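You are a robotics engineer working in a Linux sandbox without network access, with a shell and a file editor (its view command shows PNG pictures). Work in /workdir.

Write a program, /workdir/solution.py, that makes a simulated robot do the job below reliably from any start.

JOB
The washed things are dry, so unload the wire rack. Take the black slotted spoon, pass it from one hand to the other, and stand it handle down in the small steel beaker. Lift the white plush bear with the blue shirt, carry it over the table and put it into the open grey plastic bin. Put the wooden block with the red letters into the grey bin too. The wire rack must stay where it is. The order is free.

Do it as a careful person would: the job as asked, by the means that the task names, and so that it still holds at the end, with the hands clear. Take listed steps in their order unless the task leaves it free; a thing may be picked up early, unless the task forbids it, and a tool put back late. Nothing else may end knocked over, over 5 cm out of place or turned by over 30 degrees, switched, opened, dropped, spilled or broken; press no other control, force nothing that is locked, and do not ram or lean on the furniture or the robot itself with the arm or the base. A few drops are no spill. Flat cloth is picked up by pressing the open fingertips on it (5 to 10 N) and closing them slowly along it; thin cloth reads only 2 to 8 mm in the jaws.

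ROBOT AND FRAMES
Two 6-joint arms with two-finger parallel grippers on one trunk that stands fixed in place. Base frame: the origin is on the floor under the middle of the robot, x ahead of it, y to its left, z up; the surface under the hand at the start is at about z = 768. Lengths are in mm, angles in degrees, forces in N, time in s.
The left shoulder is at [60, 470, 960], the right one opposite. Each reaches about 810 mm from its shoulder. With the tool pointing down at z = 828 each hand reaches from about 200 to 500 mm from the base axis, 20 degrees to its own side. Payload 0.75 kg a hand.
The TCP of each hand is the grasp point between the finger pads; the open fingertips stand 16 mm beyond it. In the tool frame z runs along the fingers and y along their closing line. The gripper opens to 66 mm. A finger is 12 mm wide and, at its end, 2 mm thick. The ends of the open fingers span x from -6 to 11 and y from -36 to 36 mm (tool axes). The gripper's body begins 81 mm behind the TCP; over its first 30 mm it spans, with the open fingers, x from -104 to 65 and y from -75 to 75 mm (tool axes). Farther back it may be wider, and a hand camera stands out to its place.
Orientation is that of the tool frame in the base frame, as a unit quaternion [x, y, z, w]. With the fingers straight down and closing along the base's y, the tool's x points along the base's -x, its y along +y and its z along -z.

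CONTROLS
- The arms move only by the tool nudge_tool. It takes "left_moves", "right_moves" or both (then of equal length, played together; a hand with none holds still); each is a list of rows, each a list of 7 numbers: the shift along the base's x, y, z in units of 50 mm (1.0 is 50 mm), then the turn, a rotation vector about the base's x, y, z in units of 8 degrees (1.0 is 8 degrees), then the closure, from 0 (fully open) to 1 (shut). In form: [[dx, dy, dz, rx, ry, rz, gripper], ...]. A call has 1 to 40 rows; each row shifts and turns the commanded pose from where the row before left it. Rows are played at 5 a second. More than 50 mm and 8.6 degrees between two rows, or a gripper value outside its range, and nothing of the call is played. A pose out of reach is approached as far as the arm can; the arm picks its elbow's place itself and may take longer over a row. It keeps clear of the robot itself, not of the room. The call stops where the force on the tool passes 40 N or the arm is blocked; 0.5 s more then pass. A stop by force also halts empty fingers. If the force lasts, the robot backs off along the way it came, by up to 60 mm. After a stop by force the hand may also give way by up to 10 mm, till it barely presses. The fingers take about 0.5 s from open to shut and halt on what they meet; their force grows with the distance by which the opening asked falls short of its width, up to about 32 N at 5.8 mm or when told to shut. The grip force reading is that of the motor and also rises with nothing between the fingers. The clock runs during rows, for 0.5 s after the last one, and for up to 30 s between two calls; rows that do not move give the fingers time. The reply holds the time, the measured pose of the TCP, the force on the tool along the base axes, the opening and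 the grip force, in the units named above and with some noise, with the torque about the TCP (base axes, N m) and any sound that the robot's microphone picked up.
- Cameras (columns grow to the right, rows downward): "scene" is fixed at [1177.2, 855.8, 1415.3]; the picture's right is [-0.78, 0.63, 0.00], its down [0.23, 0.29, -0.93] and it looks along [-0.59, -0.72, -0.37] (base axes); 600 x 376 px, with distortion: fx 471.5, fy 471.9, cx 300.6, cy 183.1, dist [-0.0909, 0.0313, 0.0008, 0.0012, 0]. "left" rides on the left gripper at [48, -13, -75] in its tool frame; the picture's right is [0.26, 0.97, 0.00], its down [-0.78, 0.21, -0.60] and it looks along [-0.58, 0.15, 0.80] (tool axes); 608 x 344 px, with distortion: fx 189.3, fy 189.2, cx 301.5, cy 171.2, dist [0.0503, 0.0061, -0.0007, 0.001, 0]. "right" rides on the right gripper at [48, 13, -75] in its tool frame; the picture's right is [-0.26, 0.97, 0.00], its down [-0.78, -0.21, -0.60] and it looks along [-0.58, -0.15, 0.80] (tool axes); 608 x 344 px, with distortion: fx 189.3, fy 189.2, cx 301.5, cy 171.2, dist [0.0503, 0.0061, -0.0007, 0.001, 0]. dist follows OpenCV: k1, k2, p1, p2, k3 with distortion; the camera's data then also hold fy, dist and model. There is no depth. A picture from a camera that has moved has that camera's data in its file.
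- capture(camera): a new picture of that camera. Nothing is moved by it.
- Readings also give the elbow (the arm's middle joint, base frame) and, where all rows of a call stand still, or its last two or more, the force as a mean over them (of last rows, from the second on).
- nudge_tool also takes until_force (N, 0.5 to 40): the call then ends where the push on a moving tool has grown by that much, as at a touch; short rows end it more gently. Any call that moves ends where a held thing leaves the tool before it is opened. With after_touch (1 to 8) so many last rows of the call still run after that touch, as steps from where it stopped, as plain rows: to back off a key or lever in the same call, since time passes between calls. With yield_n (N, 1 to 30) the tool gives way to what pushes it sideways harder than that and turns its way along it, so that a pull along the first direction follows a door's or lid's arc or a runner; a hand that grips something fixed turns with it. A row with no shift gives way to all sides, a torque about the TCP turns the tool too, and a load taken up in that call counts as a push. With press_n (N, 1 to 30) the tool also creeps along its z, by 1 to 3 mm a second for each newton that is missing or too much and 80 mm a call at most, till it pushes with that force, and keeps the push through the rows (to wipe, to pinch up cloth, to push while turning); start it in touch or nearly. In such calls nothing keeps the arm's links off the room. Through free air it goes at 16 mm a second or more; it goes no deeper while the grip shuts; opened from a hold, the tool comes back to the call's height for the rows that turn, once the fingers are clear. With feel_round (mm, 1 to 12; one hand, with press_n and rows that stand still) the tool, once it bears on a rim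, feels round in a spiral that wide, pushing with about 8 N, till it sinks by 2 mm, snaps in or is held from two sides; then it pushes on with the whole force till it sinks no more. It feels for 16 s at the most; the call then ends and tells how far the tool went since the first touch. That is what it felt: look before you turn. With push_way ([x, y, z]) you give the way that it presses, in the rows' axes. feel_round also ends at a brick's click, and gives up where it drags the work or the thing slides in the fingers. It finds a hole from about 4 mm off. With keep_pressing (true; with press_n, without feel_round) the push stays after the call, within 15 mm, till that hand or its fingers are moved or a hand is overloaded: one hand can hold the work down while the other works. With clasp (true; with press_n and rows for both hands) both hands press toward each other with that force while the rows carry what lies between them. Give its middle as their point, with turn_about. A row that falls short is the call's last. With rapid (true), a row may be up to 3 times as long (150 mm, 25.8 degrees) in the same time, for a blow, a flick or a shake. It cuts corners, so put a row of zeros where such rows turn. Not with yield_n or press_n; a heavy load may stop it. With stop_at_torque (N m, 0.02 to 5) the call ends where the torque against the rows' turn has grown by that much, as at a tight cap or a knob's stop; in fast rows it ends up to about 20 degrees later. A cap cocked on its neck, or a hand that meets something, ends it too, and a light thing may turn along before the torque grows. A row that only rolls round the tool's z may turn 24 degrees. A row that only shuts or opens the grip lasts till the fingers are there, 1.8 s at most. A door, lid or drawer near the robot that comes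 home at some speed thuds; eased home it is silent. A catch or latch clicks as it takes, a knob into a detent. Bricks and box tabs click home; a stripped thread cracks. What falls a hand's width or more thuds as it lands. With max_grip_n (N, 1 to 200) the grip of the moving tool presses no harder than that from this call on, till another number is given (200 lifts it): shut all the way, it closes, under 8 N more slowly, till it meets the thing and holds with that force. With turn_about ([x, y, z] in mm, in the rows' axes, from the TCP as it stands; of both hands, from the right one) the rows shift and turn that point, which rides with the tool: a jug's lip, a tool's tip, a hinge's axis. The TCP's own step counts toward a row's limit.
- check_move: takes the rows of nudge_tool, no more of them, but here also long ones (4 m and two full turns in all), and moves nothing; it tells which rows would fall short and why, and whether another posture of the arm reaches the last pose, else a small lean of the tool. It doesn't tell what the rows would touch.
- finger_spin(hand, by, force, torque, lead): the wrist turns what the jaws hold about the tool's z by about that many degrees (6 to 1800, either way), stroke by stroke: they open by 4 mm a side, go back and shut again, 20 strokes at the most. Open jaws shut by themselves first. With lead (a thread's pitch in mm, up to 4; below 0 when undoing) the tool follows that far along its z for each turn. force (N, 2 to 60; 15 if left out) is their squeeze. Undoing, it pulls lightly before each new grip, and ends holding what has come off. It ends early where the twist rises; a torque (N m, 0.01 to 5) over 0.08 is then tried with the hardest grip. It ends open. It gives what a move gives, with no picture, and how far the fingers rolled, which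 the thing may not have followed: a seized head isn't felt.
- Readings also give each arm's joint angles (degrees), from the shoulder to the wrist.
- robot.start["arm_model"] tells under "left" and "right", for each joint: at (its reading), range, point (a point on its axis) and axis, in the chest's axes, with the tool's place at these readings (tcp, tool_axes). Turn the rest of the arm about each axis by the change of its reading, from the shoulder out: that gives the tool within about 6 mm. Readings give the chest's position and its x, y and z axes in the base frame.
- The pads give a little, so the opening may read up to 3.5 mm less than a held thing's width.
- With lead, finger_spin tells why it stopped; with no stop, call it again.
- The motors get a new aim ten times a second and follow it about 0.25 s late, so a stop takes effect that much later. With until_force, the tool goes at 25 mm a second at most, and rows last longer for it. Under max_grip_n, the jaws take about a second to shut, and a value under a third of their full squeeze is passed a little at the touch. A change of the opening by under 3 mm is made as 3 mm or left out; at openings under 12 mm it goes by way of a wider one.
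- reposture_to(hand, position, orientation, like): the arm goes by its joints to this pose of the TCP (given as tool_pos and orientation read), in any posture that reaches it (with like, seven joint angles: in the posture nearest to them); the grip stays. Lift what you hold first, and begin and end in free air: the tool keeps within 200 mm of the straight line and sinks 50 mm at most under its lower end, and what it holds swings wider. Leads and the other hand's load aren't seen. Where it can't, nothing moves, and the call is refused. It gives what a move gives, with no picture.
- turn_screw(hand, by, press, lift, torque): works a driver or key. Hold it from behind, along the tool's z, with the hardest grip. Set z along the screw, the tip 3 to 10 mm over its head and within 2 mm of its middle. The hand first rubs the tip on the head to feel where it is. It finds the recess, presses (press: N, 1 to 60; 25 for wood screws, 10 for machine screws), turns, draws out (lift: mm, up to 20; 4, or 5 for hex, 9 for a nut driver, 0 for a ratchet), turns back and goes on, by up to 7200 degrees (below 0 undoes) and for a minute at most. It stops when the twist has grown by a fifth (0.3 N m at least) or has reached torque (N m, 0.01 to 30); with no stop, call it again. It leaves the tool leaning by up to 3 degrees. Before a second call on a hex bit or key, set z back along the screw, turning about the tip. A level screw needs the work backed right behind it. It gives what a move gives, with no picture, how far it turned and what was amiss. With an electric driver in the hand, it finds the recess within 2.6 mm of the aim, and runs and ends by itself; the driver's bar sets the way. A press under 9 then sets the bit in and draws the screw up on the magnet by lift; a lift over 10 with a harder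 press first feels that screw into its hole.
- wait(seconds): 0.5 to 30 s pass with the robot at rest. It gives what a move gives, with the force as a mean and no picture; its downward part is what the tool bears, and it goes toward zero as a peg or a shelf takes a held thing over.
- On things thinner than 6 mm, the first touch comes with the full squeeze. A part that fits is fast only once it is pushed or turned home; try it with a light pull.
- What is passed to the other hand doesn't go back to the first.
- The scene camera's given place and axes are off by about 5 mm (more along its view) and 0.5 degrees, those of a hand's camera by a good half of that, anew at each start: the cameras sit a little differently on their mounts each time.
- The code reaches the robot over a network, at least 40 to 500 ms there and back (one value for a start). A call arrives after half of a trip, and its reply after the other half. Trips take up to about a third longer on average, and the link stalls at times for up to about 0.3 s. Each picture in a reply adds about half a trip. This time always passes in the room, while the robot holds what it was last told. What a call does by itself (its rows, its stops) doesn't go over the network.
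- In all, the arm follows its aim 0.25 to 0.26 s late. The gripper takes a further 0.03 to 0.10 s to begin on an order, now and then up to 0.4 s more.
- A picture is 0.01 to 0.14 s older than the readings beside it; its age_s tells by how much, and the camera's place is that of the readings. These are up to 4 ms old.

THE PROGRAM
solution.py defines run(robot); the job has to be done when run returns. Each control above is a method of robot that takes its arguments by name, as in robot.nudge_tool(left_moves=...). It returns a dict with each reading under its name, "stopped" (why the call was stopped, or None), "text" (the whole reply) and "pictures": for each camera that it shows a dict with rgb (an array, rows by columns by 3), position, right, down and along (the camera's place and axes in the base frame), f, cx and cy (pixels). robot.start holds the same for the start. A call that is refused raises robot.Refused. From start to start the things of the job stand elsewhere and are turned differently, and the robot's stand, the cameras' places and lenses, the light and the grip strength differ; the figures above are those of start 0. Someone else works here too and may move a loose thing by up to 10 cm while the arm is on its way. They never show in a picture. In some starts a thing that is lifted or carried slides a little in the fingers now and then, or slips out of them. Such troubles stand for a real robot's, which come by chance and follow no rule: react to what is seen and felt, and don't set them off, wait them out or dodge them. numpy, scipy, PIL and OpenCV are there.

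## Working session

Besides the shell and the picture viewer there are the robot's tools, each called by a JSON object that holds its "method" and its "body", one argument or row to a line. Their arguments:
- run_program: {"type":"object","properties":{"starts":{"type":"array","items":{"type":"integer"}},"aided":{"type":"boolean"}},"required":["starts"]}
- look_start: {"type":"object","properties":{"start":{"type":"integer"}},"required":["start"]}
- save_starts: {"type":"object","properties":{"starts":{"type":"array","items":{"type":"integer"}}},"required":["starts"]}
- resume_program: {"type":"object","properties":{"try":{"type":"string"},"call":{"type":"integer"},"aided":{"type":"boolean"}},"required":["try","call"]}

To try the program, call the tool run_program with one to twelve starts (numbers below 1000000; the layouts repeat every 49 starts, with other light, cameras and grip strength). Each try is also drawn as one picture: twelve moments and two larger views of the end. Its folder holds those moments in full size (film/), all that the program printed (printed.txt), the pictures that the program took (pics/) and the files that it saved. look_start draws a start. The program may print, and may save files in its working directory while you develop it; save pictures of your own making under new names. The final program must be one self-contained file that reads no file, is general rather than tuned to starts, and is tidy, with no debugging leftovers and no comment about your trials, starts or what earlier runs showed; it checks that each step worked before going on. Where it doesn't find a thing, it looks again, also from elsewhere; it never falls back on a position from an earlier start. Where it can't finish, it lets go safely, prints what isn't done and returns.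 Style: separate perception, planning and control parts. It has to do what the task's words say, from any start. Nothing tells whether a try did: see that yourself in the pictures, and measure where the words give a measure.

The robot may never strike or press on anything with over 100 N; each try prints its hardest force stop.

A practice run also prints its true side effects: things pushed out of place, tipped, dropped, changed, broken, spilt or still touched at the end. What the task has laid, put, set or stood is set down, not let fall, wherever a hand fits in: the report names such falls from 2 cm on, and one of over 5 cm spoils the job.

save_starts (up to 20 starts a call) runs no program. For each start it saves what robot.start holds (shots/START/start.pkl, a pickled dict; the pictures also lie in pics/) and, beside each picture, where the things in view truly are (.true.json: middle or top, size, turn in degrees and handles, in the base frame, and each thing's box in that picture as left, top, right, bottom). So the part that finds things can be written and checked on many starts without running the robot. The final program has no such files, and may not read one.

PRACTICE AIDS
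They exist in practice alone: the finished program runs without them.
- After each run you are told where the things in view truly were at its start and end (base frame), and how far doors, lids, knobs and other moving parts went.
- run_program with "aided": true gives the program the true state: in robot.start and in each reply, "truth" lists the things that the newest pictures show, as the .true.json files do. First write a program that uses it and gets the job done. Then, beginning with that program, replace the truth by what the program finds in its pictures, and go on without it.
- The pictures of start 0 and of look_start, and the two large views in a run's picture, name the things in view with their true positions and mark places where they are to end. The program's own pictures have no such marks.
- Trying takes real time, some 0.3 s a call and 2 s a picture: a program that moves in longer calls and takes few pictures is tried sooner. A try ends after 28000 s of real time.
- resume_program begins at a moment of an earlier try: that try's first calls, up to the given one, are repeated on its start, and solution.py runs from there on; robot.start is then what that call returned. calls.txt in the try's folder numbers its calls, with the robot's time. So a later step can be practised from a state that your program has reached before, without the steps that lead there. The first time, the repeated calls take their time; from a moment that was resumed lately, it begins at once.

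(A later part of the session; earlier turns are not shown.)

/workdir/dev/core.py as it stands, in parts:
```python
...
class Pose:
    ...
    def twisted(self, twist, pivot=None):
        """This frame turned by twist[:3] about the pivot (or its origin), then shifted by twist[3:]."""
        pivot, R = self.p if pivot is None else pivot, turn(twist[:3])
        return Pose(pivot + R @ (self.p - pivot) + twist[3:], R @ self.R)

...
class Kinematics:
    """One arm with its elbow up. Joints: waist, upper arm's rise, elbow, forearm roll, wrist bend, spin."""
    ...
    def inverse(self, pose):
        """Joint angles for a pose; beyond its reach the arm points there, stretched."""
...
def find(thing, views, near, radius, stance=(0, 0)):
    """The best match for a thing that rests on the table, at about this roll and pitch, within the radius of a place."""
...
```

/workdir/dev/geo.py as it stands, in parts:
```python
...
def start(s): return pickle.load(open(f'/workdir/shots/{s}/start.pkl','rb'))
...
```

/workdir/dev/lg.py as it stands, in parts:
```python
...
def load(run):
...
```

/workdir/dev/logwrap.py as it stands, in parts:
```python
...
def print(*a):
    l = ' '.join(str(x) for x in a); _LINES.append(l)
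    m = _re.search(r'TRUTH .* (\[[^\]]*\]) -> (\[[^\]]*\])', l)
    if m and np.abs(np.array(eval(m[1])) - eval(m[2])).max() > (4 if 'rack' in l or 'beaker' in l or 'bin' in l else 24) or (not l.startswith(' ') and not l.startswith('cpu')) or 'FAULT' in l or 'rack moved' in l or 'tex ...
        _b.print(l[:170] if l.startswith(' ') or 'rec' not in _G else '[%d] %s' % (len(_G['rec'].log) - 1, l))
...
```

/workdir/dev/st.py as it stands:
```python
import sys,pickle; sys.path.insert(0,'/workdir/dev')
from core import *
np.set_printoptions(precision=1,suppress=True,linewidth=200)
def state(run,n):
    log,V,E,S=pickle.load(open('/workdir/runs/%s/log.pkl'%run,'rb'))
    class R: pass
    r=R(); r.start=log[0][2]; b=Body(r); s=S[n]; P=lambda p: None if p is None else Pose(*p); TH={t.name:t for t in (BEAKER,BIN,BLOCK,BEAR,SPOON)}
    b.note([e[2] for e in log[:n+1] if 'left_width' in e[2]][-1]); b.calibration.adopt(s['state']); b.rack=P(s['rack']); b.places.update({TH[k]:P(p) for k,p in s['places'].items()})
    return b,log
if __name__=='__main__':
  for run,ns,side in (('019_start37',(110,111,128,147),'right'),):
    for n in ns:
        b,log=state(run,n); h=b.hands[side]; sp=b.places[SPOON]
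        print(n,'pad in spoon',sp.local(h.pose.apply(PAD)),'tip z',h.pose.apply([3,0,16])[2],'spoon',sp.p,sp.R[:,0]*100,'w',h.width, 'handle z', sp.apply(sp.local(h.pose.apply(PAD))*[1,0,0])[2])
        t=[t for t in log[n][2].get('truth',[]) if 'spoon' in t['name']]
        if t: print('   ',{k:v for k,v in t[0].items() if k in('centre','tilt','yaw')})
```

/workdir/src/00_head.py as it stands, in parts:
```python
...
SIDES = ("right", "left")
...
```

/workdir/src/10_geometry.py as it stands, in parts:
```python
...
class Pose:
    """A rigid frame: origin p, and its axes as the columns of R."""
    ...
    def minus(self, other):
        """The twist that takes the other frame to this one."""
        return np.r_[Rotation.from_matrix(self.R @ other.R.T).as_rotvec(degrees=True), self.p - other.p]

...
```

View /workdir/runs/023_start52/film.png

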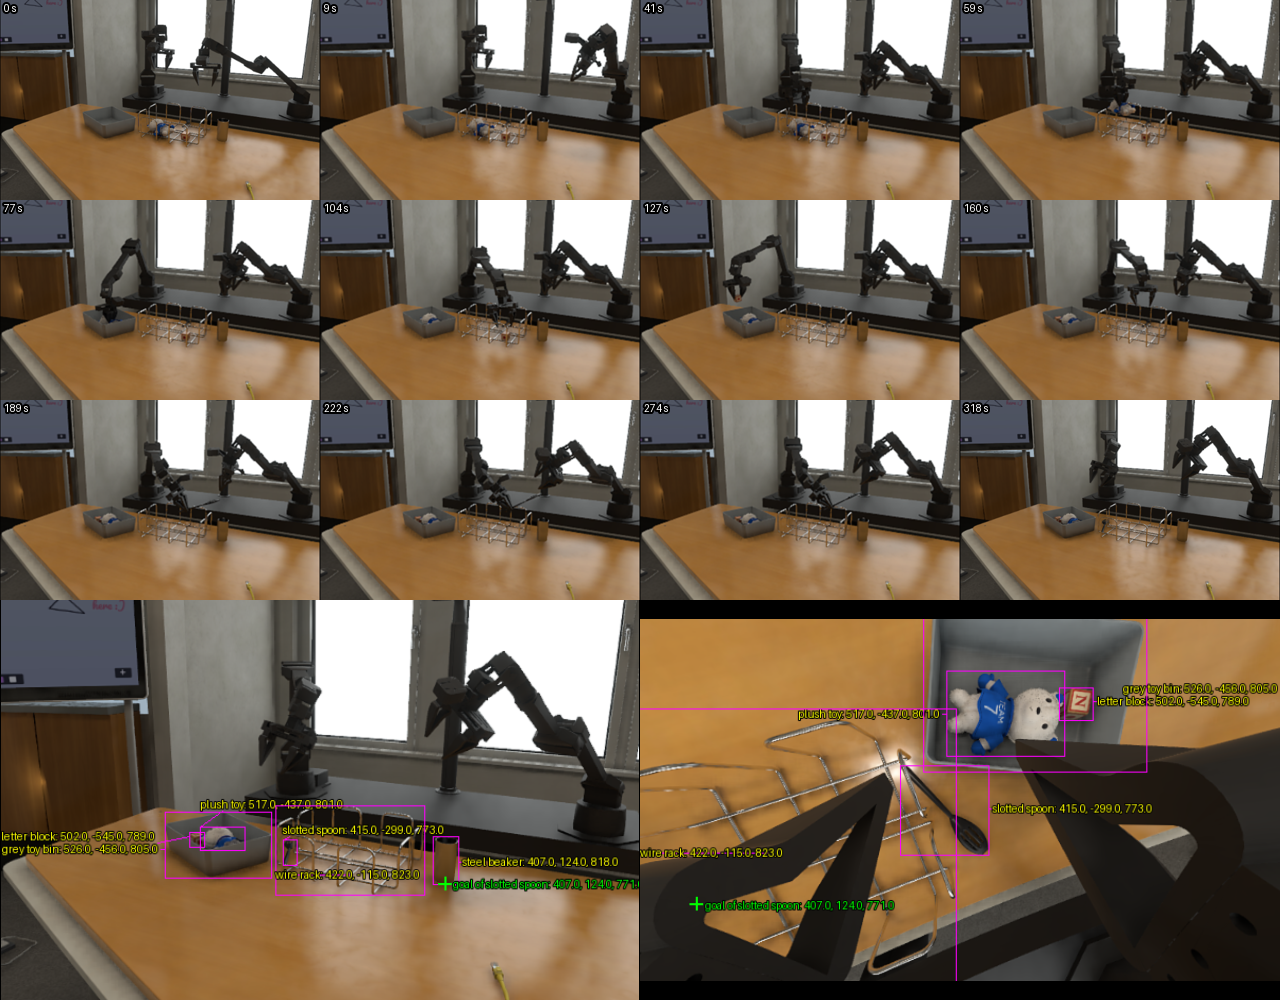

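```bash
cd /workdir && cat > /tmp/a.py <<'E'
import sys; sys.path.insert(0,'/workdir/dev')
from st import *
log,V,E,S=pickle.load(open('/workdir/runs/023_start52/log.pkl','rb'))
for n in list(range(4,14))+list(range(82,120)):
    name,kw,r=log[n]
    if 'left_width' not in r: print(n,name,kw); continue
    s=S.get(n)
    side=[k for k in kw if 'moves' in k]
    aim=Pose(*s['hands']['left'][0]) if s else None
    rd=Pose(r['left_tool_pos'],Rotation.from_quat(r['left_orientation']).as_matrix())
    print(n,side,[len(kw[k]) for k in side],'%.1f'%r['t'],np.array(r['left_tool_pos']),np.array(r['left_joint angles']),'F',np.array(r['left_wrist_force']),'lag',aim.minus(rd) if aim else None, (r['stopped'] or '')[:60])
print(log[87][2]['text']); print(log[91][2]['text'])
E
python /tmp/a.py; cat src/10_geometry.py
```

```text
4 capture {'camera': 'left'}
5 ['left_moves'] [23] 9.0 [ 510.   257.3 1116.2] [ 12.   51.7   0.    1.8  45.7 126.6 -50.3] F [ 4.  -2.5 -5.1] lag [ -7.  -15.7   9.6 -77.1  28.  -23.5] 
6 capture {'camera': 'left'}
7 ['right_moves'] [6] 12.1 [ 509.7  257.5 1117.7] [ 12.   51.6   0.    1.7  45.7 126.7 -50.3] F [ 2.5 -1.1 -6.2] lag [ 0.1  0.3  0.1  0.3 -0.2 -1.5] 
8 capture {'camera': 'right'}
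9 ['right_moves'] [10] 24.1 [ 508.5  258.2 1121.2] [ 11.9  51.3   0.    1.4  45.7 126.8 -50.3] F [-3.4  0.7 -8. ] lag [ 0.2  0.7  0.1  1.5 -0.9 -5. ] 
10 capture {'camera': 'right'}
11 ['left_moves'] [9] 28.5 [ 473.8  159.8 1040.1] [ 27.2  58.6   0.    1.1  32.9 127.1 -70.2] F [-8.9  5.5 -5. ] lag [  1.6 -13.6  -4.5 -33.   -5.3 -61.8] stopped in row 9 (left hand): the arm was blocked; the comma
12 ['left_moves'] [7] 29.6 [ 473.8  159.8 1040. ] [ 27.2  58.6   0.    1.2  32.8 127.  -70.2] F [-8.1  5.4 -4.6] lag [  1.6 -13.6  -4.5 -33.   -5.3 -61.7] 
13 capture {'camera': 'left'}
82 ['right_moves'] [3] 172.6 [ 490.5  121.3 1040.4] [ 30.3  57.6   0.    2.2  28.1 116.3 -57.6] F [-0.8 -0.2 -3.3] lag [ 0.3  0.4 -0.1  0.3 -0.8 -4.4] 
83 ['right_moves'] [19] 178.8 [ 490.1  121.2 1040.6] [ 30.2  57.6   0.    2.2  28.1 116.3 -57.6] F [-1.3  0.2 -1.5] lag [ 0.3  0.4 -0.1  0.7 -0.7 -4.6] 
84 ['right_moves'] [4] 180.5 [ 490.1  121.3 1040.8] [ 30.2  57.6   0.    2.2  28.1 116.3 -57.6] F [-1.8  0.8 -2.1] lag [ 0.3  0.4 -0.1  0.7 -0.8 -4.8] 
85 ['left_moves'] [12] 181.8 [ 496.9  133.6 1045.5] [ 28.3  56.5   0.    4.   29.9 116.2 -58. ] F [ -6.1   3.1 -10.7] lag [-15.6  -6.9  15.6 -62.6 149.   46.1] 
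86 ['right_moves'] [23] 187.5 [ 496.7  133.9 1047.3] [ 28.2  56.2   0.    4.1  30.  116.1 -58. ] F [ -6.8   3.4 -11.1] lag [ 0.1  0.2 -0.1  0.2 -0.3 -1.8] 
87 ['left_moves'] [16] 189.0 [ 495.   129.5 1058.5] [ 29.3  55.9   0.    1.8  28.1 116.1 -43.3] F [ 2.5 -1.1 -6. ] lag [ -1.3  22.4  82.4 -72.5  12.4  26.2] 
88 capture {'camera': 'right'}
89 capture {'camera': 'left'}
90 ['left_moves'] [18] 191.6 [ 492.6  128.7 1070.7] [ 29.3  53.8   0.    3.7  28.4 115.1 -42.7] F [ 7.8 -5.4  4.1] lag [-49.4  59.1  64.5 -16.1  38.  -76.1] 
91 ['left_moves'] [35] 199.5 [ 520.   127.2 1071.4] [ 21.7  59.1   0.    2.6  51.3 108.  -16.4] F [-6.4  2.4 -1.2] lag [-32.2  36.2  45.5 -43.5  39.5 -76.8] 
92 ['left_moves'] [24] 200.7 [ 519.8  127.5 1068.9] [ 21.7  59.1   0.    3.3  51.5 108.  -16.2] F [10.1 -4.3  7.7] lag [-31.9  35.4  45.5 -43.3  39.2 -74.3] 
93 capture {'camera': 'left'}
94 ['left_moves'] [24] 202.6 [ 520.2  126.9 1071.6] [ 21.5  59.6   0.    1.9  52.2 108.  -15.2] F [11.5 -5.  10.1] lag [-31.3  35.8  45.  -30.9 -32.8 -89.8] 
95 ['left_moves'] [23] 203.7 [ 522.2  125.5 1066.3] [ 21.5  59.6   0.    3.3  52.3 107.3 -15.2] F [-9.3  4.7 -5.1] lag [-31.   34.7  44.7 -32.9 -31.4 -84.5] 
96 ['left_moves'] [23] 204.8 [ 522.3  125.1 1066.7] [ 21.5  59.6   0.    3.3  52.4 107.2 -14.7] F [10.7 -4.7  7.3] lag [-30.9  34.3  44.5 -33.  -31.  -84.9] 
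97 ['left_moves'] [23] 205.9 [ 523.7  123.3 1063.7] [ 21.5  59.6   0.    4.4  52.9 106.4 -14.6] F [-8.9  3.4 -4.1] lag [-30.3  33.5  44.2 -34.4 -29.2 -81.9] 
98 ['left_moves'] [23] 207.6 [ 523.8  122.5 1070.1] [ 21.4  60.3   0.    1.9  53.6 106.4 -13.2] F [-3.5  0.8 -1.7] lag [-29.9  34.   43.  -34.5 -28.4 -88.3] stopped in row 2 (left hand): the force on the tool changed 
99 ['left_moves'] [22] 208.7 [ 523.8  122.5 1070.1] [ 21.4  60.3   0.    1.9  53.6 106.4 -13.2] F [-2.9  1.7 -1. ] lag [-29.9  34.   43.  -34.5 -28.4 -88.3] 
100 ['left_moves'] [22] 209.9 [ 523.3  121.5 1070.4] [ 21.4  60.3   0.    2.1  54.1 106.2 -12.5] F [ 7.1 -2.7  5.3] lag [-29.5  33.3  43.  -34.  -27.4 -88.6] 
101 capture {'camera': 'left'}
102 ['left_moves'] [10] 211.8 [ 525.5  120.2 1066.4] [ 21.4  60.3   0.    3.1  54.1 105.6 -12.9] F [ 8.3 -3.6  3.7] lag [-29.3  32.6  42.9 -56.9  81.1 -66.7] 
103 ['left_moves'] [13] 213.2 [ 530.7  130.  1070.2] [ 20.4  60.3   0.    2.1  53.7 106.  -15. ] F [ 7.  -4.  -0.8] lag [  4.1 -37.8 -15.8 -98.2 153.   20.5] 
104 ['right_moves'] [4] 215.0 [ 530.6  129.9 1070.6] [ 20.4  60.2   0.    2.   53.7 106.1 -15. ] F [ 4.  -2.7 -2.3] lag [ 0.   0.1 -0.   0.1  0.1 -0.4] 
105 ['left_moves'] [12] 216.4 [ 521.4  120.7 1070.2] [ 22.6  58.3   0.    3.9  49.3 106.4  -9.1] F [-14.3   6.4 -14.1] lag [  29.3    5.5   49.8 -146.1   -1.4   33.4] 
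106 capture {'camera': 'right'}
107 capture {'camera': 'left'}
108 ['left_moves'] [12] 219.2 [ 520.3  120.7 1074.6] [ 22.6  58.2   0.    3.2  49.5 106.6  -8.1] F [-12.7   5.6 -12.9] lag [-24.8  27.5  42.8 -92.   35.5 -55.7] 
109 ['left_moves'] [20] 220.4 [ 519.8  120.7 1080.5] [ 22.6  58.2   0.    2.1  49.7 106.6  -7.3] F [10.1 -4.3  3.5] lag [-24.6  27.9  42.2 -91.5  35.5 -61.6] 
110 ['left_moves'] [20] 221.5 [ 519.5  120.6 1081.7] [ 22.6  58.2   0.    1.8  49.7 106.7  -7.2] F [10.5 -4.6  4.6] lag [-24.6  28.1  42.  -91.2  35.6 -62.8] 
111 capture {'camera': 'left'}
112 ['left_moves'] [20] 223.4 [ 519.1  120.4 1082. ] [ 22.6  58.2   0.    1.9  49.9 106.7  -7.1] F [-9.8  4.9 -6.5] lag [-24.4  28.2  42.1 -78.  -34.2 -87.5] 
113 ['left_moves'] [20] 224.5 [ 519.9  120.1 1081.7] [ 22.6  58.2   0.    2.1  50.  106.5  -6.7] F [-10.7   5.   -6.8] lag [-24.3  27.8  41.9 -78.8 -33.9 -87.2] 
114 ['left_moves'] [20] 225.7 [ 520.5  119.7 1077.9] [ 22.6  58.1   0.    2.9  50.  106.3  -6.8] F [-12.3   5.7 -10.3] lag [-24.3  27.2  42.  -79.4 -33.5 -83.4] 
115 ['left_moves'] [20] 226.8 [ 521.1  119.4 1074. ] [ 22.6  58.1   0.    3.9  50.  106.   -7. ] F [-10.9   4.5 -10.4] lag [-24.2  26.5  42.1 -80.  -33.2 -79.5] 
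116 ['left_moves'] [20] 227.9 [ 519.6  118.5 1085. ] [ 22.6  58.1   0.    1.8  50.6 106.   -5.6] F [13.3 -6.8  8.7] lag [-23.6  27.4  41.2 -78.5 -32.3 -90.5] 
117 ['left_moves'] [20] 229.1 [ 520.9  117.9 1076.2] [ 22.6  58.1   0.    3.8  50.6 105.7  -6.1] F [-11.3   5.3 -10.2] lag [-23.6  25.9  41.5 -79.8 -31.7 -81.7] 
118 ['left_moves'] [20] 230.2 [ 521.3  117.4 1075.5] [ 22.6  58.1   0.    4.   50.5 105.6  -6.1] F [-10.8   5.1  -9.6] lag [-23.7  25.8  41.4 -80.2 -31.2 -81. ] 
119 capture {'camera': 'left'}
t: 189.0
left_tool_pos: [495.0, 129.5, 1058.5]
left_orientation: [0.668, 0.711, -0.204, 0.078]
left_wrist_force: [2.5, -1.1, -6.0]
left_torque: [0.14, 0.2, -0.21]
left_width: 66.0
left_grip_force: 0.1
left_joint angles: [29.3, 55.9, 0.0, 1.8, 28.1, 116.1, -43.3]
left_elbow: [306.0, 331.9, 1079.2]
left hand out of reach, approached as far as the arm can: row 3 (row 3: joint 3 at its end (1 is at the shoulder); short by 6.0 mm and 7.0 degrees)
right_tool_pos: [479.0, -36.9, 926.8]
right_orientation: [-0.657, 0.671, 0.231, 0.253]
right_wrist_force: [-6.8, -5.6, 1.8]
right_torque: [-0.26, 0.2, 0.35]
right_width: 9.6
right_grip_force: 30.3
right_joint angles: [36.5, 36.1, 0.0, 70.9, 39.0, 51.8, -71.2]
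right_elbow: [241.1, -335.9, 1167.0]
left joints allow a turn about the tool's z of: [130.0, -210.0]
chest position: [-0.0, -0.1, 960.0]
chest axes: [[1.0, 0.0, 0.0], [0.0, 1.0, 0.0], [0.0, 0.0, 1.0]]
stops so far: 1
t: 199.5
left_tool_pos: [520.0, 127.2, 1071.4]
left_orientation: [0.454, 0.793, -0.401, 0.062]
left_wrist_force: [-6.4, 2.4, -1.2]
left_torque: [0.16, 0.03, 0.04]
left_width: 66.0
left_grip_force: 0.1
left_joint angles: [21.7, 59.1, 0.0, 2.6, 51.3, 108.0, -16.4]
left_elbow: [327.9, 364.1, 1063.0]
right_tool_pos: [479.9, -37.0, 925.9]
right_orientation: [-0.656, 0.672, 0.231, 0.254]
right_wrist_force: [-4.5, -3.2, 1.8]
right_torque: [-0.18, 0.05, 0.19]
right_width: 9.6
right_grip_force: 29.9
right_joint angles: [36.5, 36.3, 0.0, 70.8, 39.0, 51.7, -71.2]
right_elbow: [241.1, -335.9, 1167.0]
left joints allow a turn about the tool's z of: [150.0, -200.0]
chest position: [-0.0, -0.1, 960.0]
chest axes: [[1.0, 0.0, 0.0], [0.0, 1.0, 0.0], [0.0, 0.0, 1.0]]
stops so far: 1


# ---------------------------------------------------------------- geometry

def unit(v):
    v = np.asarray(v, float)
    return v / (np.linalg.norm(v, axis=-1, keepdims=True) + 1e-12)


def norm(v):
    return float(np.linalg.norm(v))


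def turn(rotvec):
    """Rotation matrix of a rotation vector in degrees."""
    return cv2.Rodrigues(np.radians(np.asarray(rotvec, float)))[0]


def heading(yaw):
    return np.array([np.cos(np.radians(yaw)), np.sin(np.radians(yaw)), 0.0])


def yaw_of(v):
    return float(np.degrees(np.arctan2(v[1], v[0])))


def flat(v):
    return np.array([v[0], v[1], 0.0])


def at_height(v, z):
    return np.array([v[0], v[1], z], float)


def grid(*axes):
    """All combinations of the given values, one a row."""
    return np.stack(np.meshgrid(*axes, indexing="ij"), -1).reshape(-1, len(axes)).astype(float)


def hand_axes(yaw=0.0, lean=0.0, roll=0.0):
    """Tool axes with the fingers down, then leaning toward the heading yaw and rolled sideways."""
    return turn(yaw * UP) @ turn([0, -lean, 0]) @ turn([roll, 0, 0]) @ np.diag([-1.0, 1.0, -1.0])


class Pose:
    """A rigid frame: origin p, and its axes as the columns of R."""

    def __init__(self, p=(0, 0, 0), R=np.eye(3)):
        self.p, self.R = np.array(p, float), np.array(R, float)

    def __matmul__(self, other):
        return Pose(self.apply(other.p), self.R @ other.R)

    def inv(self):
        return Pose(-self.p @ self.R, self.R.T)

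    def apply(self, points):
        return np.asarray(points, float) @ self.R.T + self.p

    def local(self, points):
        return (np.asarray(points, float) - self.p) @ self.R

    def shifted(self, step):
        return Pose(self.p + step, self.R)

    def twisted(self, twist, pivot=None):
        """This frame turned by twist[:3] about the pivot (or its origin), then shifted by twist[3:]."""
        pivot, R = self.p if pivot is None else pivot, turn(twist[:3])
        return Pose(pivot + R @ (self.p - pivot) + twist[3:], R @ self.R)

    def minus(self, other):
        """The twist that takes the other frame to this one."""
        return np.r_[Rotation.from_matrix(self.R @ other.R.T).as_rotvec(degrees=True), self.p - other.p]

    def toward(self, other, share):
        return self.twisted(other.minus(self) * share)


class Kinematics:
    """One arm with its elbow up. Joints: waist, upper arm's rise, elbow, forearm roll, wrist bend, spin."""

    def __init__(self, start, side):
        model = start["arm_model"][side]
        points = np.array(model["point"], float)
        self.shoulder = points[1] + start["chest position"]
        self.upper, self.fore = norm(points[3] - points[1]), norm(points[5] - points[3])
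        self.hand = norm(model["tcp"] - points[5])

    def links(self, pose):
        """The ends of the upper arm and of the forearm."""
        waist, rise = self.inverse(pose)[:2]
        elbow = self.shoulder + self.upper * turn(waist * UP) @ turn([0, -rise, 0])[:, 0]
        return np.array([[self.shoulder, elbow], [elbow, pose.p - self.hand * pose.R[:, 2]]])

    def forward(self, q):
        waist = turn(q[0] * UP)
        upper, fore = waist @ turn([0, -q[1], 0]), waist @ turn([0, q[2] - q[1], 0])
        hand = fore @ turn([q[3], 0, 0]) @ turn([0, q[4], 0]) @ turn([q[5], 0, 0])
        p = self.shoulder + self.upper * upper[:, 0] + self.fore * fore[:, 0] + self.hand * hand[:, 0]
        return Pose(p, np.c_[-hand[:, 2], hand[:, 1], hand[:, 0]])

    def inverse(self, pose):
        """Joint angles for a pose; beyond its reach the arm points there, stretched."""
        wrist = pose.p - self.hand * pose.R[:, 2] - self.shoulder
        a, b, d = self.upper, self.fore, norm(wrist)
        at_shoulder, at_wrist = np.degrees(np.arccos(np.clip(
            [(a * a + d * d - b * b) / (2 * a * d), (b * b + d * d - a * a) / (2 * b * d)], -1, 1)))
        waist, rise = yaw_of(wrist), np.degrees(np.arcsin(wrist[2] / d))
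        fore = turn(waist * UP) @ turn([0, at_wrist - rise, 0])
        z = pose.R[:, 2] @ fore
        roll, bend = np.degrees([np.arctan2(z[1], -z[2]), np.arccos(np.clip(z[0], -1, 1))])
        y = pose.R[:, 1] @ fore @ turn([roll, 0, 0]) @ turn([0, bend, 0])
        return np.array([waist, rise + at_shoulder, at_shoulder + at_wrist, roll, bend,
                         np.degrees(np.arctan2(y[2], y[1]))])
```

```bash
cd /workdir && cat > /tmp/a.py <<'E'
import sys; sys.path.insert(0,'/workdir/dev')
from st import *
log,V,E,S=pickle.load(open('/workdir/runs/023_start52/log.pkl','rb'))
s=log[0][2]
print(s['left_tool_pos'],s['left_orientation'],s['left_joint angles'], s['left_elbow'])
print(s['arm_model']['left'])
print(log[5][2]['text'])
K=Kinematics(s,'left')
p=Pose(s['left_tool_pos'],Rotation.from_quat(s['left_orientation']).as_matrix())
print(K.inverse(p))
for r in log[5][1]['left_moves']:
    r=np.array(r); p=p.twisted(np.r_[r[3:6]*8,r[:3]*50]); print(r, p.p,K.inverse(p))
for n in (11,12): print(log[n][2]['text'])
E
python /tmp/a.py; cat dev/fake.py | head -60
```

```text
[353.8, 15.5, 1027.9] [0.0, 1.0, 0.005, -0.003] [57.1, 52.7, 0.0, 11.0, 0.1, 117.1, 57.1] [209.1, 238.9, 1094.0]
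{'at': [57.12, 52.69, 0.0, 10.97, 0.05, 117.1, 57.05], 'range': [[-175.0, 175.0], [-104.0, 70.0], [0.0, 0.0], [2.0, 178.0], [-175.0, 175.0], [-105.0, 126.0], [-175.0, 175.0]], 'point': [[60.0, 470.0, -48.1], [60.0, 470.0, 0.0], [60.0, 470.0, 0.0], [209.1, 239.3, 134.5], [306.4, 88.8, 223.2], [355.1, 13.5, 267.6], [354.2, 14.6, 162.8]], 'axis': [[0.0, 0.0, -1.0], [0.8398, 0.5428, 0.0], [0.0, 0.0, 0.0], [0.8398, 0.5428, 0.0], [-0.4865, 0.7527, -0.4437], [0.84, 0.5425, -0.0008], [0.0079, -0.0108, 0.9999]], 'slides': [False, False, False, False, False, False, False], 'tcp': [353.6, 15.6, 67.8], 'tool_axes': [[-1.0, 0.0007, 0.0071], [0.0008, 0.9999, 0.0108], [-0.0071, 0.0108, -0.9999]]}
t: 9.0
left_tool_pos: [510.0, 257.3, 1116.2]
left_orientation: [0.674, 0.67, -0.295, 0.101]
left_wrist_force: [4.0, -2.5, -5.1]
left_torque: [-0.19, -0.25, 0.31]
left_width: 66.0
left_grip_force: 0.0
left_joint angles: [12.0, 51.7, 0.0, 1.8, 45.7, 126.6, -50.3]
left_elbow: [325.9, 413.0, 1098.9]
right_tool_pos: [348.1, -232.3, 1086.4]
right_orientation: [-0.001, 1.0, -0.004, -0.006]
right_wrist_force: [-0.3, 0.4, -0.1]
right_torque: [-0.03, -0.1, -0.05]
right_width: 66.0
right_grip_force: 0.0
right_joint angles: [39.5, 3.5, 0.0, 80.6, 0.1, 96.7, 39.4]
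right_elbow: [120.0, -421.0, 1256.2]
left joints allow a turn about the tool's z of: [90.0, -250.0]
chest position: [-0.0, -0.1, 960.0]
chest axes: [[1.0, 0.0, 0.0], [0.0, 1.0, 0.0], [0.0, 0.0, 1.0]]
[-57.1  27.2   1.9   0.  115.9 -57.1]
[ 0.2  0.2  0.1 -0.2  0.1 -0.6  0. ] [ 365.4   25.2 1032.7] [-54.9  29.4   5.4  -1.8 114.3 -50.8]
[ 0.2  0.2  0.1 -0.2  0.1 -0.6  0. ] [ 376.1   35.4 1037.3] [-52.7  31.7   9.   -3.6 112.6 -44.4]
[ 0.2  0.2  0.1 -0.2  0.1 -0.6  0. ] [ 386.1   46.3 1041.9] [-50.5  34.   12.5  -5.4 110.9 -38.1]
[ 0.2  0.2  0.1 -0.2  0.1 -0.6  0. ] [ 395.2   57.7 1046.3] [-48.3  36.3  16.1  -7.2 109.3 -31.7]
[ 0.2  0.2  0.1 -0.3  0.  -0.6  0. ] [ 403.5   69.5 1050.6] [-46.1  38.6  19.6  -9.  107.6 -25.4]
[ 0.1  0.2  0.1 -0.3  0.  -0.5  0. ] [ 411.    81.6 1054.7] [-43.9  40.9  23.2 -10.9 106.  -19. ]
[ 0.1  0.2  0.1 -0.3 -0.  -0.5  0. ] [ 417.6   94.1 1058.7] [-41.7  43.1  26.7 -12.7 104.3 -12.7]
[ 0.1  0.3  0.1 -0.3 -0.  -0.5  0. ] [ 423.4  106.8 1062.6] [-39.5  45.4  30.3 -14.5 102.6  -6.4]
[ 0.1  0.3  0.1 -0.3 -0.1 -0.5  0. ] [ 428.5  119.7 1066.3] [-37.3  47.7  33.8 -16.3 101.   -0. ]
[ 0.1  0.3  0.1 -0.3 -0.1 -0.5  0. ] [ 432.7  132.7 1069.8] [-35.1  50.   37.4 -18.1  99.3   6.3]
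[ 0.1  0.3  0.1 -0.3 -0.1 -0.5  0. ] [ 436.2  145.9 1073.2] [-32.9  52.3  40.9 -19.9  97.6  12.7]
[ 0.1  0.3  0.1 -0.3 -0.2 -0.4  0. ] [ 438.9  159.  1076.3] [-30.7  54.6  44.5 -21.7  96.   19. ]
[ 0.   0.3  0.1 -0.3 -0.2 -0.4  0. ] [ 441.   172.2 1079.2] [-28.5  56.9  48.  -23.5  94.3  25.4]
[ 0.   0.3  0.1 -0.3 -0.2 -0.4  0. ] [ 442.3  185.3 1081.9] [-26.3  59.1  51.6 -25.4  92.6  31.7]
[ 0.   0.3  0.  -0.3 -0.3 -0.4  0. ] [ 443.1  198.3 1084.3] [-24.1  61.4  55.1 -27.2  91.   38. ]
[ 0.   0.3  0.  -0.3 -0.3 -0.3  0. ] [ 443.2  211.2 1086.5] [-21.9  63.7  58.7 -29.   89.3  44.4]
[-0.   0.3  0.  -0.3 -0.3 -0.3  0. ] [ 442.7  224.  1088.4] [-19.7  66.   62.2 -30.8  87.6  50.7]
[-0.   0.3  0.  -0.3 -0.4 -0.3  0. ] [ 441.7  236.6 1089.9] [-17.5  68.3  65.8 -32.6  86.   57.1]
[-0.   0.2  0.  -0.3 -0.4 -0.3  0. ] [ 440.2  249.1 1091.2] [-15.3  70.6  69.3 -34.4  84.3  63.4]
[-0.   0.2  0.  -0.2 -0.4 -0.2  0. ] [ 438.2  261.3 1092. ] [-13.1  72.8  72.9 -36.2  82.6  69.8]
[-0.   0.2  0.  -0.2 -0.4 -0.2  0. ] [ 435.8  273.4 1092.6] [-10.9  75.1  76.4 -38.   81.   76.1]
[-0.1  0.2  0.  -0.2 -0.5 -0.2  0. ] [ 432.9  285.3 1092.7] [ -8.7  77.4  80.  -39.9  79.3  82.5]
[0. 0. 0. 0. 0. 0. 0.] [ 432.9  285.3 1092.7] [ -8.7  77.4  80.  -39.9  79.3  82.5]
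t: 28.5
left_tool_pos: [473.8, 159.8, 1040.1]
left_orientation: [0.822, 0.515, -0.24, 0.033]
left_wrist_force: [-8.9, 5.5, -5.0]
left_torque: [0.2, 0.3, -0.22]
left_width: 66.0
left_grip_force: 0.0
left_joint angles: [27.2, 58.6, 0.0, 1.1, 32.9, 127.1, -70.2]
left_elbow: [315.2, 339.1, 1064.9]
right_tool_pos: [410.2, -371.5, 1153.0]
right_orientation: [0.336, 0.931, -0.036, 0.135]
right_wrist_force: [-2.2, -0.6, -3.5]
right_torque: [-0.04, -0.17, 0.0]
right_width: 66.0
right_grip_force: 0.2
right_joint angles: [23.1, -3.2, 0.0, 77.3, -13.6, 97.0, 60.1]
right_elbow: [98.9, -452.9, 1263.0]
left joints allow a turn about the tool's z of: [0.0, 0.0]
chest position: [-0.0, -0.1, 960.0]
chest axes: [[1.0, 0.0, 0.0], [0.0, 1.0, 0.0], [0.0, 0.0, 1.0]]
stops so far: 1
stopped in row 9 (left hand): the arm was blocked; the commanded pose is now the measured one
t: 29.6
left_tool_pos: [473.8, 159.8, 1040.0]
left_orientation: [0.822, 0.515, -0.24, 0.033]
left_wrist_force: [-8.1, 5.4, -4.6]
left_torque: [0.16, 0.24, -0.23]
left_width: 66.0
left_grip_force: 0.0
left_joint angles: [27.2, 58.6, 0.0, 1.2, 32.8, 127.0, -70.2]
left_elbow: [315.2, 339.1, 1064.9]
left hand out of reach, approached as far as the arm can: row 1 (row 1: joint 3, 5 at its end (1 is at the shoulder); short by 13.0 mm and 5.0 degrees)
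right_tool_pos: [410.2, -371.5, 1153.0]
right_orientation: [0.336, 0.931, -0.036, 0.135]
right_wrist_force: [-2.7, -1.2, -3.4]
right_torque: [-0.06, -0.15, -0.01]
right_width: 66.0
right_grip_force: 0.0
right_joint angles: [23.1, -3.2, 0.0, 77.3, -13.6, 97.0, 60.1]
right_elbow: [98.9, -452.9, 1263.0]
left joints allow a turn about the tool's z of: [0.0, 0.0]
chest position: [-0.0, -0.1, 960.0]
chest axes: [[1.0, 0.0, 0.0], [0.0, 1.0, 0.0], [0.0, 0.0, 1.0]]
stops so far: 1
# a kinematic stand-in for the robot, to test planning on all layouts
import sys; sys.path.insert(0,'/workdir/dev')
from t_find import *
import core, geo
class Fake:
    Refused=KeyError
    def __init__(s,st): s.start=st
def dbg(what,*a):
    if isinstance(a[0],Planner):
        pl,cost,path,bulk,ob=a
        R.append('%s %.1f/%.0f/%.0f'%(what.split()[0],cost,min(bulk.gap(p,ob) for p in path),tilt_of(-path[-1].R[:,2])))
core.DEBUG=dbg
def vp(b,h,pts,d,leans):
    frame=b.view(h.side,b.robot.start['pictures'][h.side],own_only=True)
    p=h.plan.viewpoint(h.pose,h.bulk,b.cruise,frame,pts,d,leans,b.obstacles(h),b.other(h).skin,()); h.read=p
    R[-1]+='@%.0f'%norm((p@camera_mount(h.side)).p-pts.mean(0))
for s in eval(sys.argv[1]):
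    R=[]; t0=time.time(); st=geo.start(s); T=geo.truth(s); b=Body(Fake(st)); r,l=b.hands['right'],b.hands['left']
    b.rack=Pose(at_height(T['wire rack']['centre'],TABLE),turn([0,0,-1]))
    for th in (BIN,BEAKER): 
        t=true_pose(th,T,Pose())
        b.places[th]=t or Pose([560,-600,843],turn([0,0,s*40]))
    b.places[BEAR]=b.rack@Pose([53,-59,38],turn([0,0,59])); b.places[BLOCK]=b.rack@Pose([60,80,17]); b.places[SPOON]=b.rack@Pose([-126,19,12],turn([0,0,187])@turn([0,7.5,0]))
    try:
        l.read=l.plan.lookout(b.rack.p); R.append('out %.1f %.1f'%(l.plan.strain(l.read),r.plan.strain(r.plan.lookout(b.rack.p))))
        vp(b,r,b.rack.apply(RACK_POINTS*[1,1,0]),400,BIN.leans)
        for th in (BEAR,BLOCK,SPOON):
            r.width=66; r.thing=None; l.read=l.plan.lookout(b.rack.p)
            above,g=r.plan.grasp(th,b.places[th],th.grips(),b.obstacles(r,but=[th])); R[-1]+=' tip%.0f %s'%(Bulk(th.opening).lowest(g)-TABLE,b.places[th].local(g.apply(PAD)).round())
            r.read=g; r.thing=th; r.held=th.seated(g.inv()@b.places.pop(th),9); r.width={BEAR:12,BLOCK:33,SPOON:8}[th]
            r.read=r.plan.lift(g,r.bulk,(g@r.held).R[:,0],b.obstacles(r))[-1]
            if th is not SPOON:
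                box=b.places[BIN]; berths=[(at_height(box.apply(spot),TABLE+BIN.floor),yaw_of(box.R[:,0])+yaw) for spot,yaw in th.berths()]
                a,d=r.plan.drop_off(r.pose,r.bulk,th,r.held,berths,range(-32,33,8),b.obstacles()); b.places[th]=d@r.held; r.read=a
                if th is BEAR: vp(b,l,box.apply(BIN.skin),BIN.distance,(30,45,55))
        offer,flip=l.plan.handover(r.plan,r.held,b.obstacles()); sp=offer@r.held; g=l.plan.receive(sp,flip)[-1]
        R.append('flip%d %s'%(flip,sp.p.round())); l.read=g; r.read=backed(offer,110); r.thing=None; r.width=66
        l.thing=SPOON; l.held=g.inv()@sp; l.width=3; bk=b.places[BEAKER]
        c=[p.shifted(bk.p)@l.held.inv() for p in l.plan.insertion(g,Bulk(5),l.held,bk.p,b.obstacles())]
        pts=np.r_[bk.apply(BEAKER.skin[::4]),(c[1]@l.held).apply(SPOON.pieces[0])]
        room=np.concatenate([p.apply(Bulk(3).skin) for p in c[:3]])
        frame=b.view('right',st['pictures']['right'],own_only=True)
        p=r.plan.viewpoint(r.pose,r.bulk,b.cruise,frame,pts,310,(15,0,30,45),np.r_[b.obstacles(r),room],room,())
        r.read=p; R.append('cam-mouth %s'%((p@camera_mount('right')).p-bk.p).round())
        R.append('route gap %.0f'%min(l.bulk.gap(q,r.skin) for q in l.plan.route(g,c[0],l.bulk,b.cruise)))
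        R=[r for r in R if r.startswith('take')] if len(sys.argv)>2 else R
    except Trouble as e: R.append('TROUBLE %s'%e)
    print(s,b.places[BIN].p[:2].round(),' | '.join(R),'%.1fs'%(time.time()-t0))
```

```bash
cd /workdir && grep -l "out of reach" runs/*/debug.txt | wc -l; cat > /tmp/b.py <<'E'
import pickle,glob,collections,numpy as np
for f in sorted(glob.glob('/workdir/runs/0[12]*/log.pkl')):
    run=f.split('/')[-2]
    if int(run[:3])<14: continue
    try: log=pickle.load(open(f,'rb'))[0]
    except Exception as e: continue
    out=[]
    mn={'left':999,'right':999}
    for n,(name,kw,r) in enumerate(log):
        for l in r.get('text','').split('\n'):
            if 'out of reach' in l or 'would' in l: out.append((n,l[:5],l[l.find(':')+1:][:110]))
        for s in mn:
            if s+'_joint angles' in r: mn[s]=min(mn[s],r[s+'_joint angles'][3])
    if out or min(mn.values())<30: print(run,mn,len(out),out[:2])
E
python /tmp/b.py
```

```text
0
014_start3 {'left': 26.3, 'right': 50.8} 1 [(85, 'right', " row 1 (row 1: the arm can't take that pose from this posture; short by 0.0 mm and 3.0 degrees)")]
014_start5 {'left': 22.5, 'right': 48.9} 0 []
015_start11 {'left': 26.5, 'right': 51.3} 0 []
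016_start14 {'left': 23.5, 'right': 58.6} 0 []
016_start15 {'left': 29.6, 'right': 55.5} 0 []
018_start38 {'left': 23.6, 'right': 60.3} 0 []
019_start38 {'left': 23.6, 'right': 38.9} 18 [(138, 'left ', " row 6 (row 6: the arm would meet the robot's body; short by 11.0 mm and 0.0 degrees)"), (139, 'left ', " row 1 (row 1: the arm would meet the robot's body; short by 8.0 mm and 0.0 degrees)")]
019_start39 {'left': 29.4, 'right': 53.6} 0 []
019_start40 {'left': 48.7, 'right': 41.0} 1 [(66, 'right', " row 1 (row 1: the arm can't take that pose from this posture; short by 0.0 mm and 4.0 degrees)")]
021_start38 {'left': 23.6, 'right': 55.6} 0 []
021_start41 {'left': 44.3, 'right': 50.0} 12 [(144, 'left ', " row 1 (row 1: the arm would meet the robot's body; short by 8.0 mm and 1.0 degrees)"), (145, 'left ', " row 1 (row 1: the arm would meet the robot's body; short by 8.0 mm and 1.0 degrees)")]
022_start39 {'left': 29.4, 'right': 56.6} 0 []
023_start52 {'left': 1.1, 'right': 61.5} 71 [(12, 'left ', ' row 1 (row 1: joint 3, 5 at its end (1 is at the shoulder); short by 13.0 mm and 5.0 degrees)'), (14, 'left ', ' row 1 (row 1: joint 3, 5 at its end (1 is at the shoulder); short by 14.0 mm and 3.0 degrees)')]
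```

```bash
cd /workdir && cat > /tmp/a.py <<'E'
import sys; sys.path.insert(0,'/workdir/dev')
from st import *
rows=[]
for k in range(60):
    s=pickle.load(open('/workdir/shots/%d/start.pkl'%k,'rb'))
    for side in SIDES:
        K=Kinematics(s,side)
        p=Pose(s[side+'_tool_pos'],Rotation.from_quat(s[side+'_orientation']).as_matrix())
        rows.append((s[side+'_joint angles'][3],k,side,K.inverse(p),p.p,np.array(s[side+'_joint angles'])))
rows.sort(key=lambda r:r[0])
for r in rows[:22]+rows[-5:]: print(*r)
E
python /tmp/a.py; cat src/15_shapes.py src/00_head.py
```

```text
11.0 52 left [-57.1  27.2   1.9   0.  115.9 -57.1] [ 353.8   15.5 1027.9] [ 57.1  52.7   0.   11.    0.1 117.1  57.1]
20.4 57 left [-56.9  31.1   9.8   0.  112.  -56.8] [ 354.    18.4 1027.6] [ 56.9  48.    0.   20.4   0.1 112.4  56.8]
22.5 5 left [-56.8  32.   12.1   0.  111.  -56.7] [ 354.3   20.1 1024.8] [ 56.8  47.2   0.   22.5   0.  111.5  56.7]
23.5 14 left [-63.3  37.1  12.4  -0.1 115.5 -63.2] [ 290.2   10.9 1070.3] [ 63.4  41.7   0.   23.5   0.2 115.7  63.3]
23.6 38 left [-56.8  32.6  12.6  -0.  110.8 -56.6] [ 353.5   20.7 1027.5] [ 56.8  46.3   0.   23.6   0.1 111.   56.6]
26.3 3 left [-56.7  33.9  15.2  -0.  109.5 -56.6] [ 354.    22.7 1027. ] [ 56.7  44.9   0.   26.3   0.1 109.6  56.6]
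26.5 11 left [-56.8  34.   15.4   0.1 109.5 -56.6] [ 353.3   23.  1027.1] [ 56.7  44.8   0.   26.5   0.  109.6  56.5]
29.4 39 left [-64.4  35.5  18.1  -0.1 108.2 -64.3] [ 289.9  -10.3 1027.6] [ 64.4  43.2   0.   29.4   0.1 108.2  64.3]
29.6 15 left [-56.5  35.5  18.2   0.1 108.2 -56.5] [ 353.6   26.  1027. ] [ 56.5  43.2   0.   29.6   0.  108.2  56.5]
32.0 49 left [-56.4  37.   21.   -0.  106.9 -56.3] [ 353.1   28.8 1027.5] [ 56.4  41.8   0.   32.    0.  107.1  56.2]
33.2 8 left [-56.4  37.7  22.1   0.  106.3 -56.2] [ 353.    29.9 1028. ] [ 56.3  41.1   0.   33.2   0.1 106.4  56.2]
33.4 20 left [-64.2  37.7  22.2  -0.  106.3 -64.2] [ 290.3   -5.6 1027.8] [ 64.2  41.1   0.   33.4   0.  106.4  64.1]
33.9 1 left [-56.2  37.8  22.4   0.  106.3 -56.1] [ 353.3   31.2 1027.8] [ 56.2  40.8   0.   33.9   0.  106.1  56.1]
34.1 53 left [-62.8  42.9  22.8   0.  110.9 -62.7] [ 289.4   22.7 1072.1] [ 62.8  35.7   0.   34.1   0.  110.9  62.7]
34.8 22 left [-64.2  38.3  23.5   0.1 105.8 -64. ] [ 289.7   -4.  1026.5] [ 64.1  40.5   0.   34.8   0.  105.8  64. ]
35.7 46 left [-64.   38.9  24.6  -0.1 105.2 -64. ] [ 290.3   -2.5 1026.4] [ 64.   40.    0.   35.7   0.  105.3  63.9]
37.0 13 left [-63.9  39.8  26.1  -0.  104.5 -63.9] [ 290.    -0.5 1027.4] [ 63.9  39.1   0.   37.    0.  104.7  63.9]
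37.3 30 left [-63.9  39.8  26.   -0.  104.6 -63.8] [ 290.1   -0.4 1027.5] [ 64.   39.    0.   37.3   0.  104.6  63.8]
38.4 36 left [-62.7  44.7  27.1   0.  108.3 -62.7] [ 289.3   24.7 1065.8] [ 62.7  34.1   0.   38.4   0.1 108.3  62.7]
38.9 50 left [-63.2  43.5  27.7   0.1 106.5 -63. ] [ 289.7   16.9 1052.7] [ 63.1  35.3   0.   38.9   0.  106.6  63. ]
39.9 47 left [-55.8  41.2  28.6  -0.1 103.5 -55.8] [ 351.8   40.1 1027.2] [ 55.8  37.5   0.   39.9   0.2 103.5  55.7]
40.4 51 left [-55.8  41.5  29.1   0.  103.2 -55.7] [ 351.8   40.7 1027.4] [ 55.8  37.3   0.   40.4   0.  103.3  55.6]
96.2 2 right [26.6 87.2 85.1 -0.2 92.6 26.5] [ 340.3 -330.2 1076.7] [26.6 -8.4  0.  96.2 -0.1 92.6 26.4]
97.1 39 right [29.8 93.2 85.9 -0.1 97.8 29.6] [ 302.4 -332.  1103.6] [ 29.7 -14.4   0.   97.1  -0.1  97.7  29.5]
97.4 28 right [ 27.9  98.7  86.2   0.  102.8  27.8] [ 277.3 -355.1 1127.6] [ 27.9 -19.9   0.   97.4   0.  102.7  27.8]
98.9 46 right [24.5 97.1 87.7  0.  99.7 24.4] [ 293.6 -363.2 1112.8] [ 24.5 -18.3   0.   98.9   0.1  99.9  24.4]
102.1 17 right [28.4 89.9 90.7 -0.1 89.7 28.3] [ 322.8 -328.6 1061.7] [ 28.3 -11.2   0.  102.1  -0.1  89.7  28.1]


# ---------------------------------------------------------------- shapes

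def bent_wire(corners, radii, step):
    """Points and tangents along a closed wire with right-angled, rounded corners."""
    corners, out = np.array(corners, float), []
    for i, (here, r) in enumerate(zip(corners, radii)):
        after, r_after = corners[(i + 1) % len(radii)], radii[(i + 1) % len(radii)]
        u, v = unit(here - corners[i - 1]), unit(after - here)
        count = max(1, round(1.6 * r / step))
        for t in (np.arange(count) + 0.5) / count * np.pi / 2:
            out.append((here + r * (u * (np.sin(t) - 1) + v * (1 - np.cos(t))), u * np.cos(t) + v * np.sin(t)))
        length = norm(after - here) - r - r_after
        count = round(length / step)
        out += [(here + v * (r + length * (k + 0.5) / count), v) for k in range(count)]
    return out


def rack_wires(step):
    """The rack: two loops of wire each way, their ends bent up. The origin is its middle, on the table."""
    out = []
    for order, half, inner, outer, low in (((0, 1, 2), 143.7, 32.1, 118.8, 2.5), ((1, 0, 2), 161.0, 12.0, 98.5, 7.2)):
        for sign in (-1, 1):
            a, b, top = sign * inner, sign * outer, 108.0
            corners = np.array([(half, a, low), (half, a, top), (half, b, top), (half, b, low),
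                                (-half, b, low), (-half, b, top), (-half, a, top), (-half, a, low)])
            out += bent_wire(corners[:, order], [5, 17.5, 17.5, 5] * 2, step)
    return np.array([o[0] for o in out]), np.array([o[1] for o in out])


RACK_POINTS, RACK_TANGENTS = rack_wires(9.0)


def camera_mount(side):
    """Where a hand's camera is meant to sit, in the tool frame."""
    s = 1 if side == "right" else -1
    axes = np.array([[-0.2561 * s, 0.9667, 0], [-0.7757, -0.2056 * s, -0.5967], [-0.5768, -0.1528 * s, 0.8025]])
    return Pose([48.2, 13.0 * s, -75.0], Rotation.from_matrix(axes.T).as_matrix())


def fingertip_outline(sign, width):
    """A fingertip as its camera sees it: a long edge, the two corners, the other long edge (tool frame)."""
    points = np.array([[14, 11.5, -9], [9, 0, 16], [-1.5, 0, 16], [-10.7, 2.6, -9]])
    return (points + [0, width / 2, 0]) * [1, sign, 1]


def gripper_parts(width):
    """Convex pieces that cover a gripper, each as its corners in the tool frame; the fingers come first."""
    finger = np.r_[grid([-1.5, 9], [0, 3], [16]), grid([-11, 14], [0, 12], [-9]), grid([-21, 20], [0, 33], [-36, -64])]
    fingers = [(finger + [0, width / 2, 0]) * [1, sign, 1] for sign in (-1, 1)]
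    rail, bracket = grid([-36, 28], [-80, 80], [-64, -100]), grid([-116, 0], [-32, 32], [-90, -135])
    wrist, camera = grid([-32, 32], [-32, 32], [-100, -225]), grid([20, 65], [-28, 28], [-66, -111])
    return fingers + [rail, bracket, wrist, camera]


PAD = np.array([3.0, 0.0, 5.0])  # the middle of the finger pads
PLINTH = grid([120, 150, 180], np.arange(-600, 601, 20), [848])  # just over the plate that bears the arms
"""Unload the wire rack: bear and block into the grey bin, spoon by way of both hands into the beaker.

The parts: geometry, shapes of the things, perception, planning, control, and the job itself.
Lengths are in mm, angles in degrees. The arms' readings are off by some degrees, so each picture
that shows the rack also calibrates them; all places are kept in a frame that is fixed to the rack
and lies close to the base frame.
"""
from collections import namedtuple
from copy import copy
from functools import cached_property
from itertools import product

import cv2
import numpy as np
from scipy.optimize import least_squares
from scipy.spatial import ConvexHull
from scipy.spatial.transform import Rotation

TABLE, TABLE_FRONT = 768.0, 200.0
UP = np.array([0.0, 0.0, 1.0])
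NOTHING = np.zeros((0, 3))
SIDES = ("right", "left")
OPENING = 66.0
```

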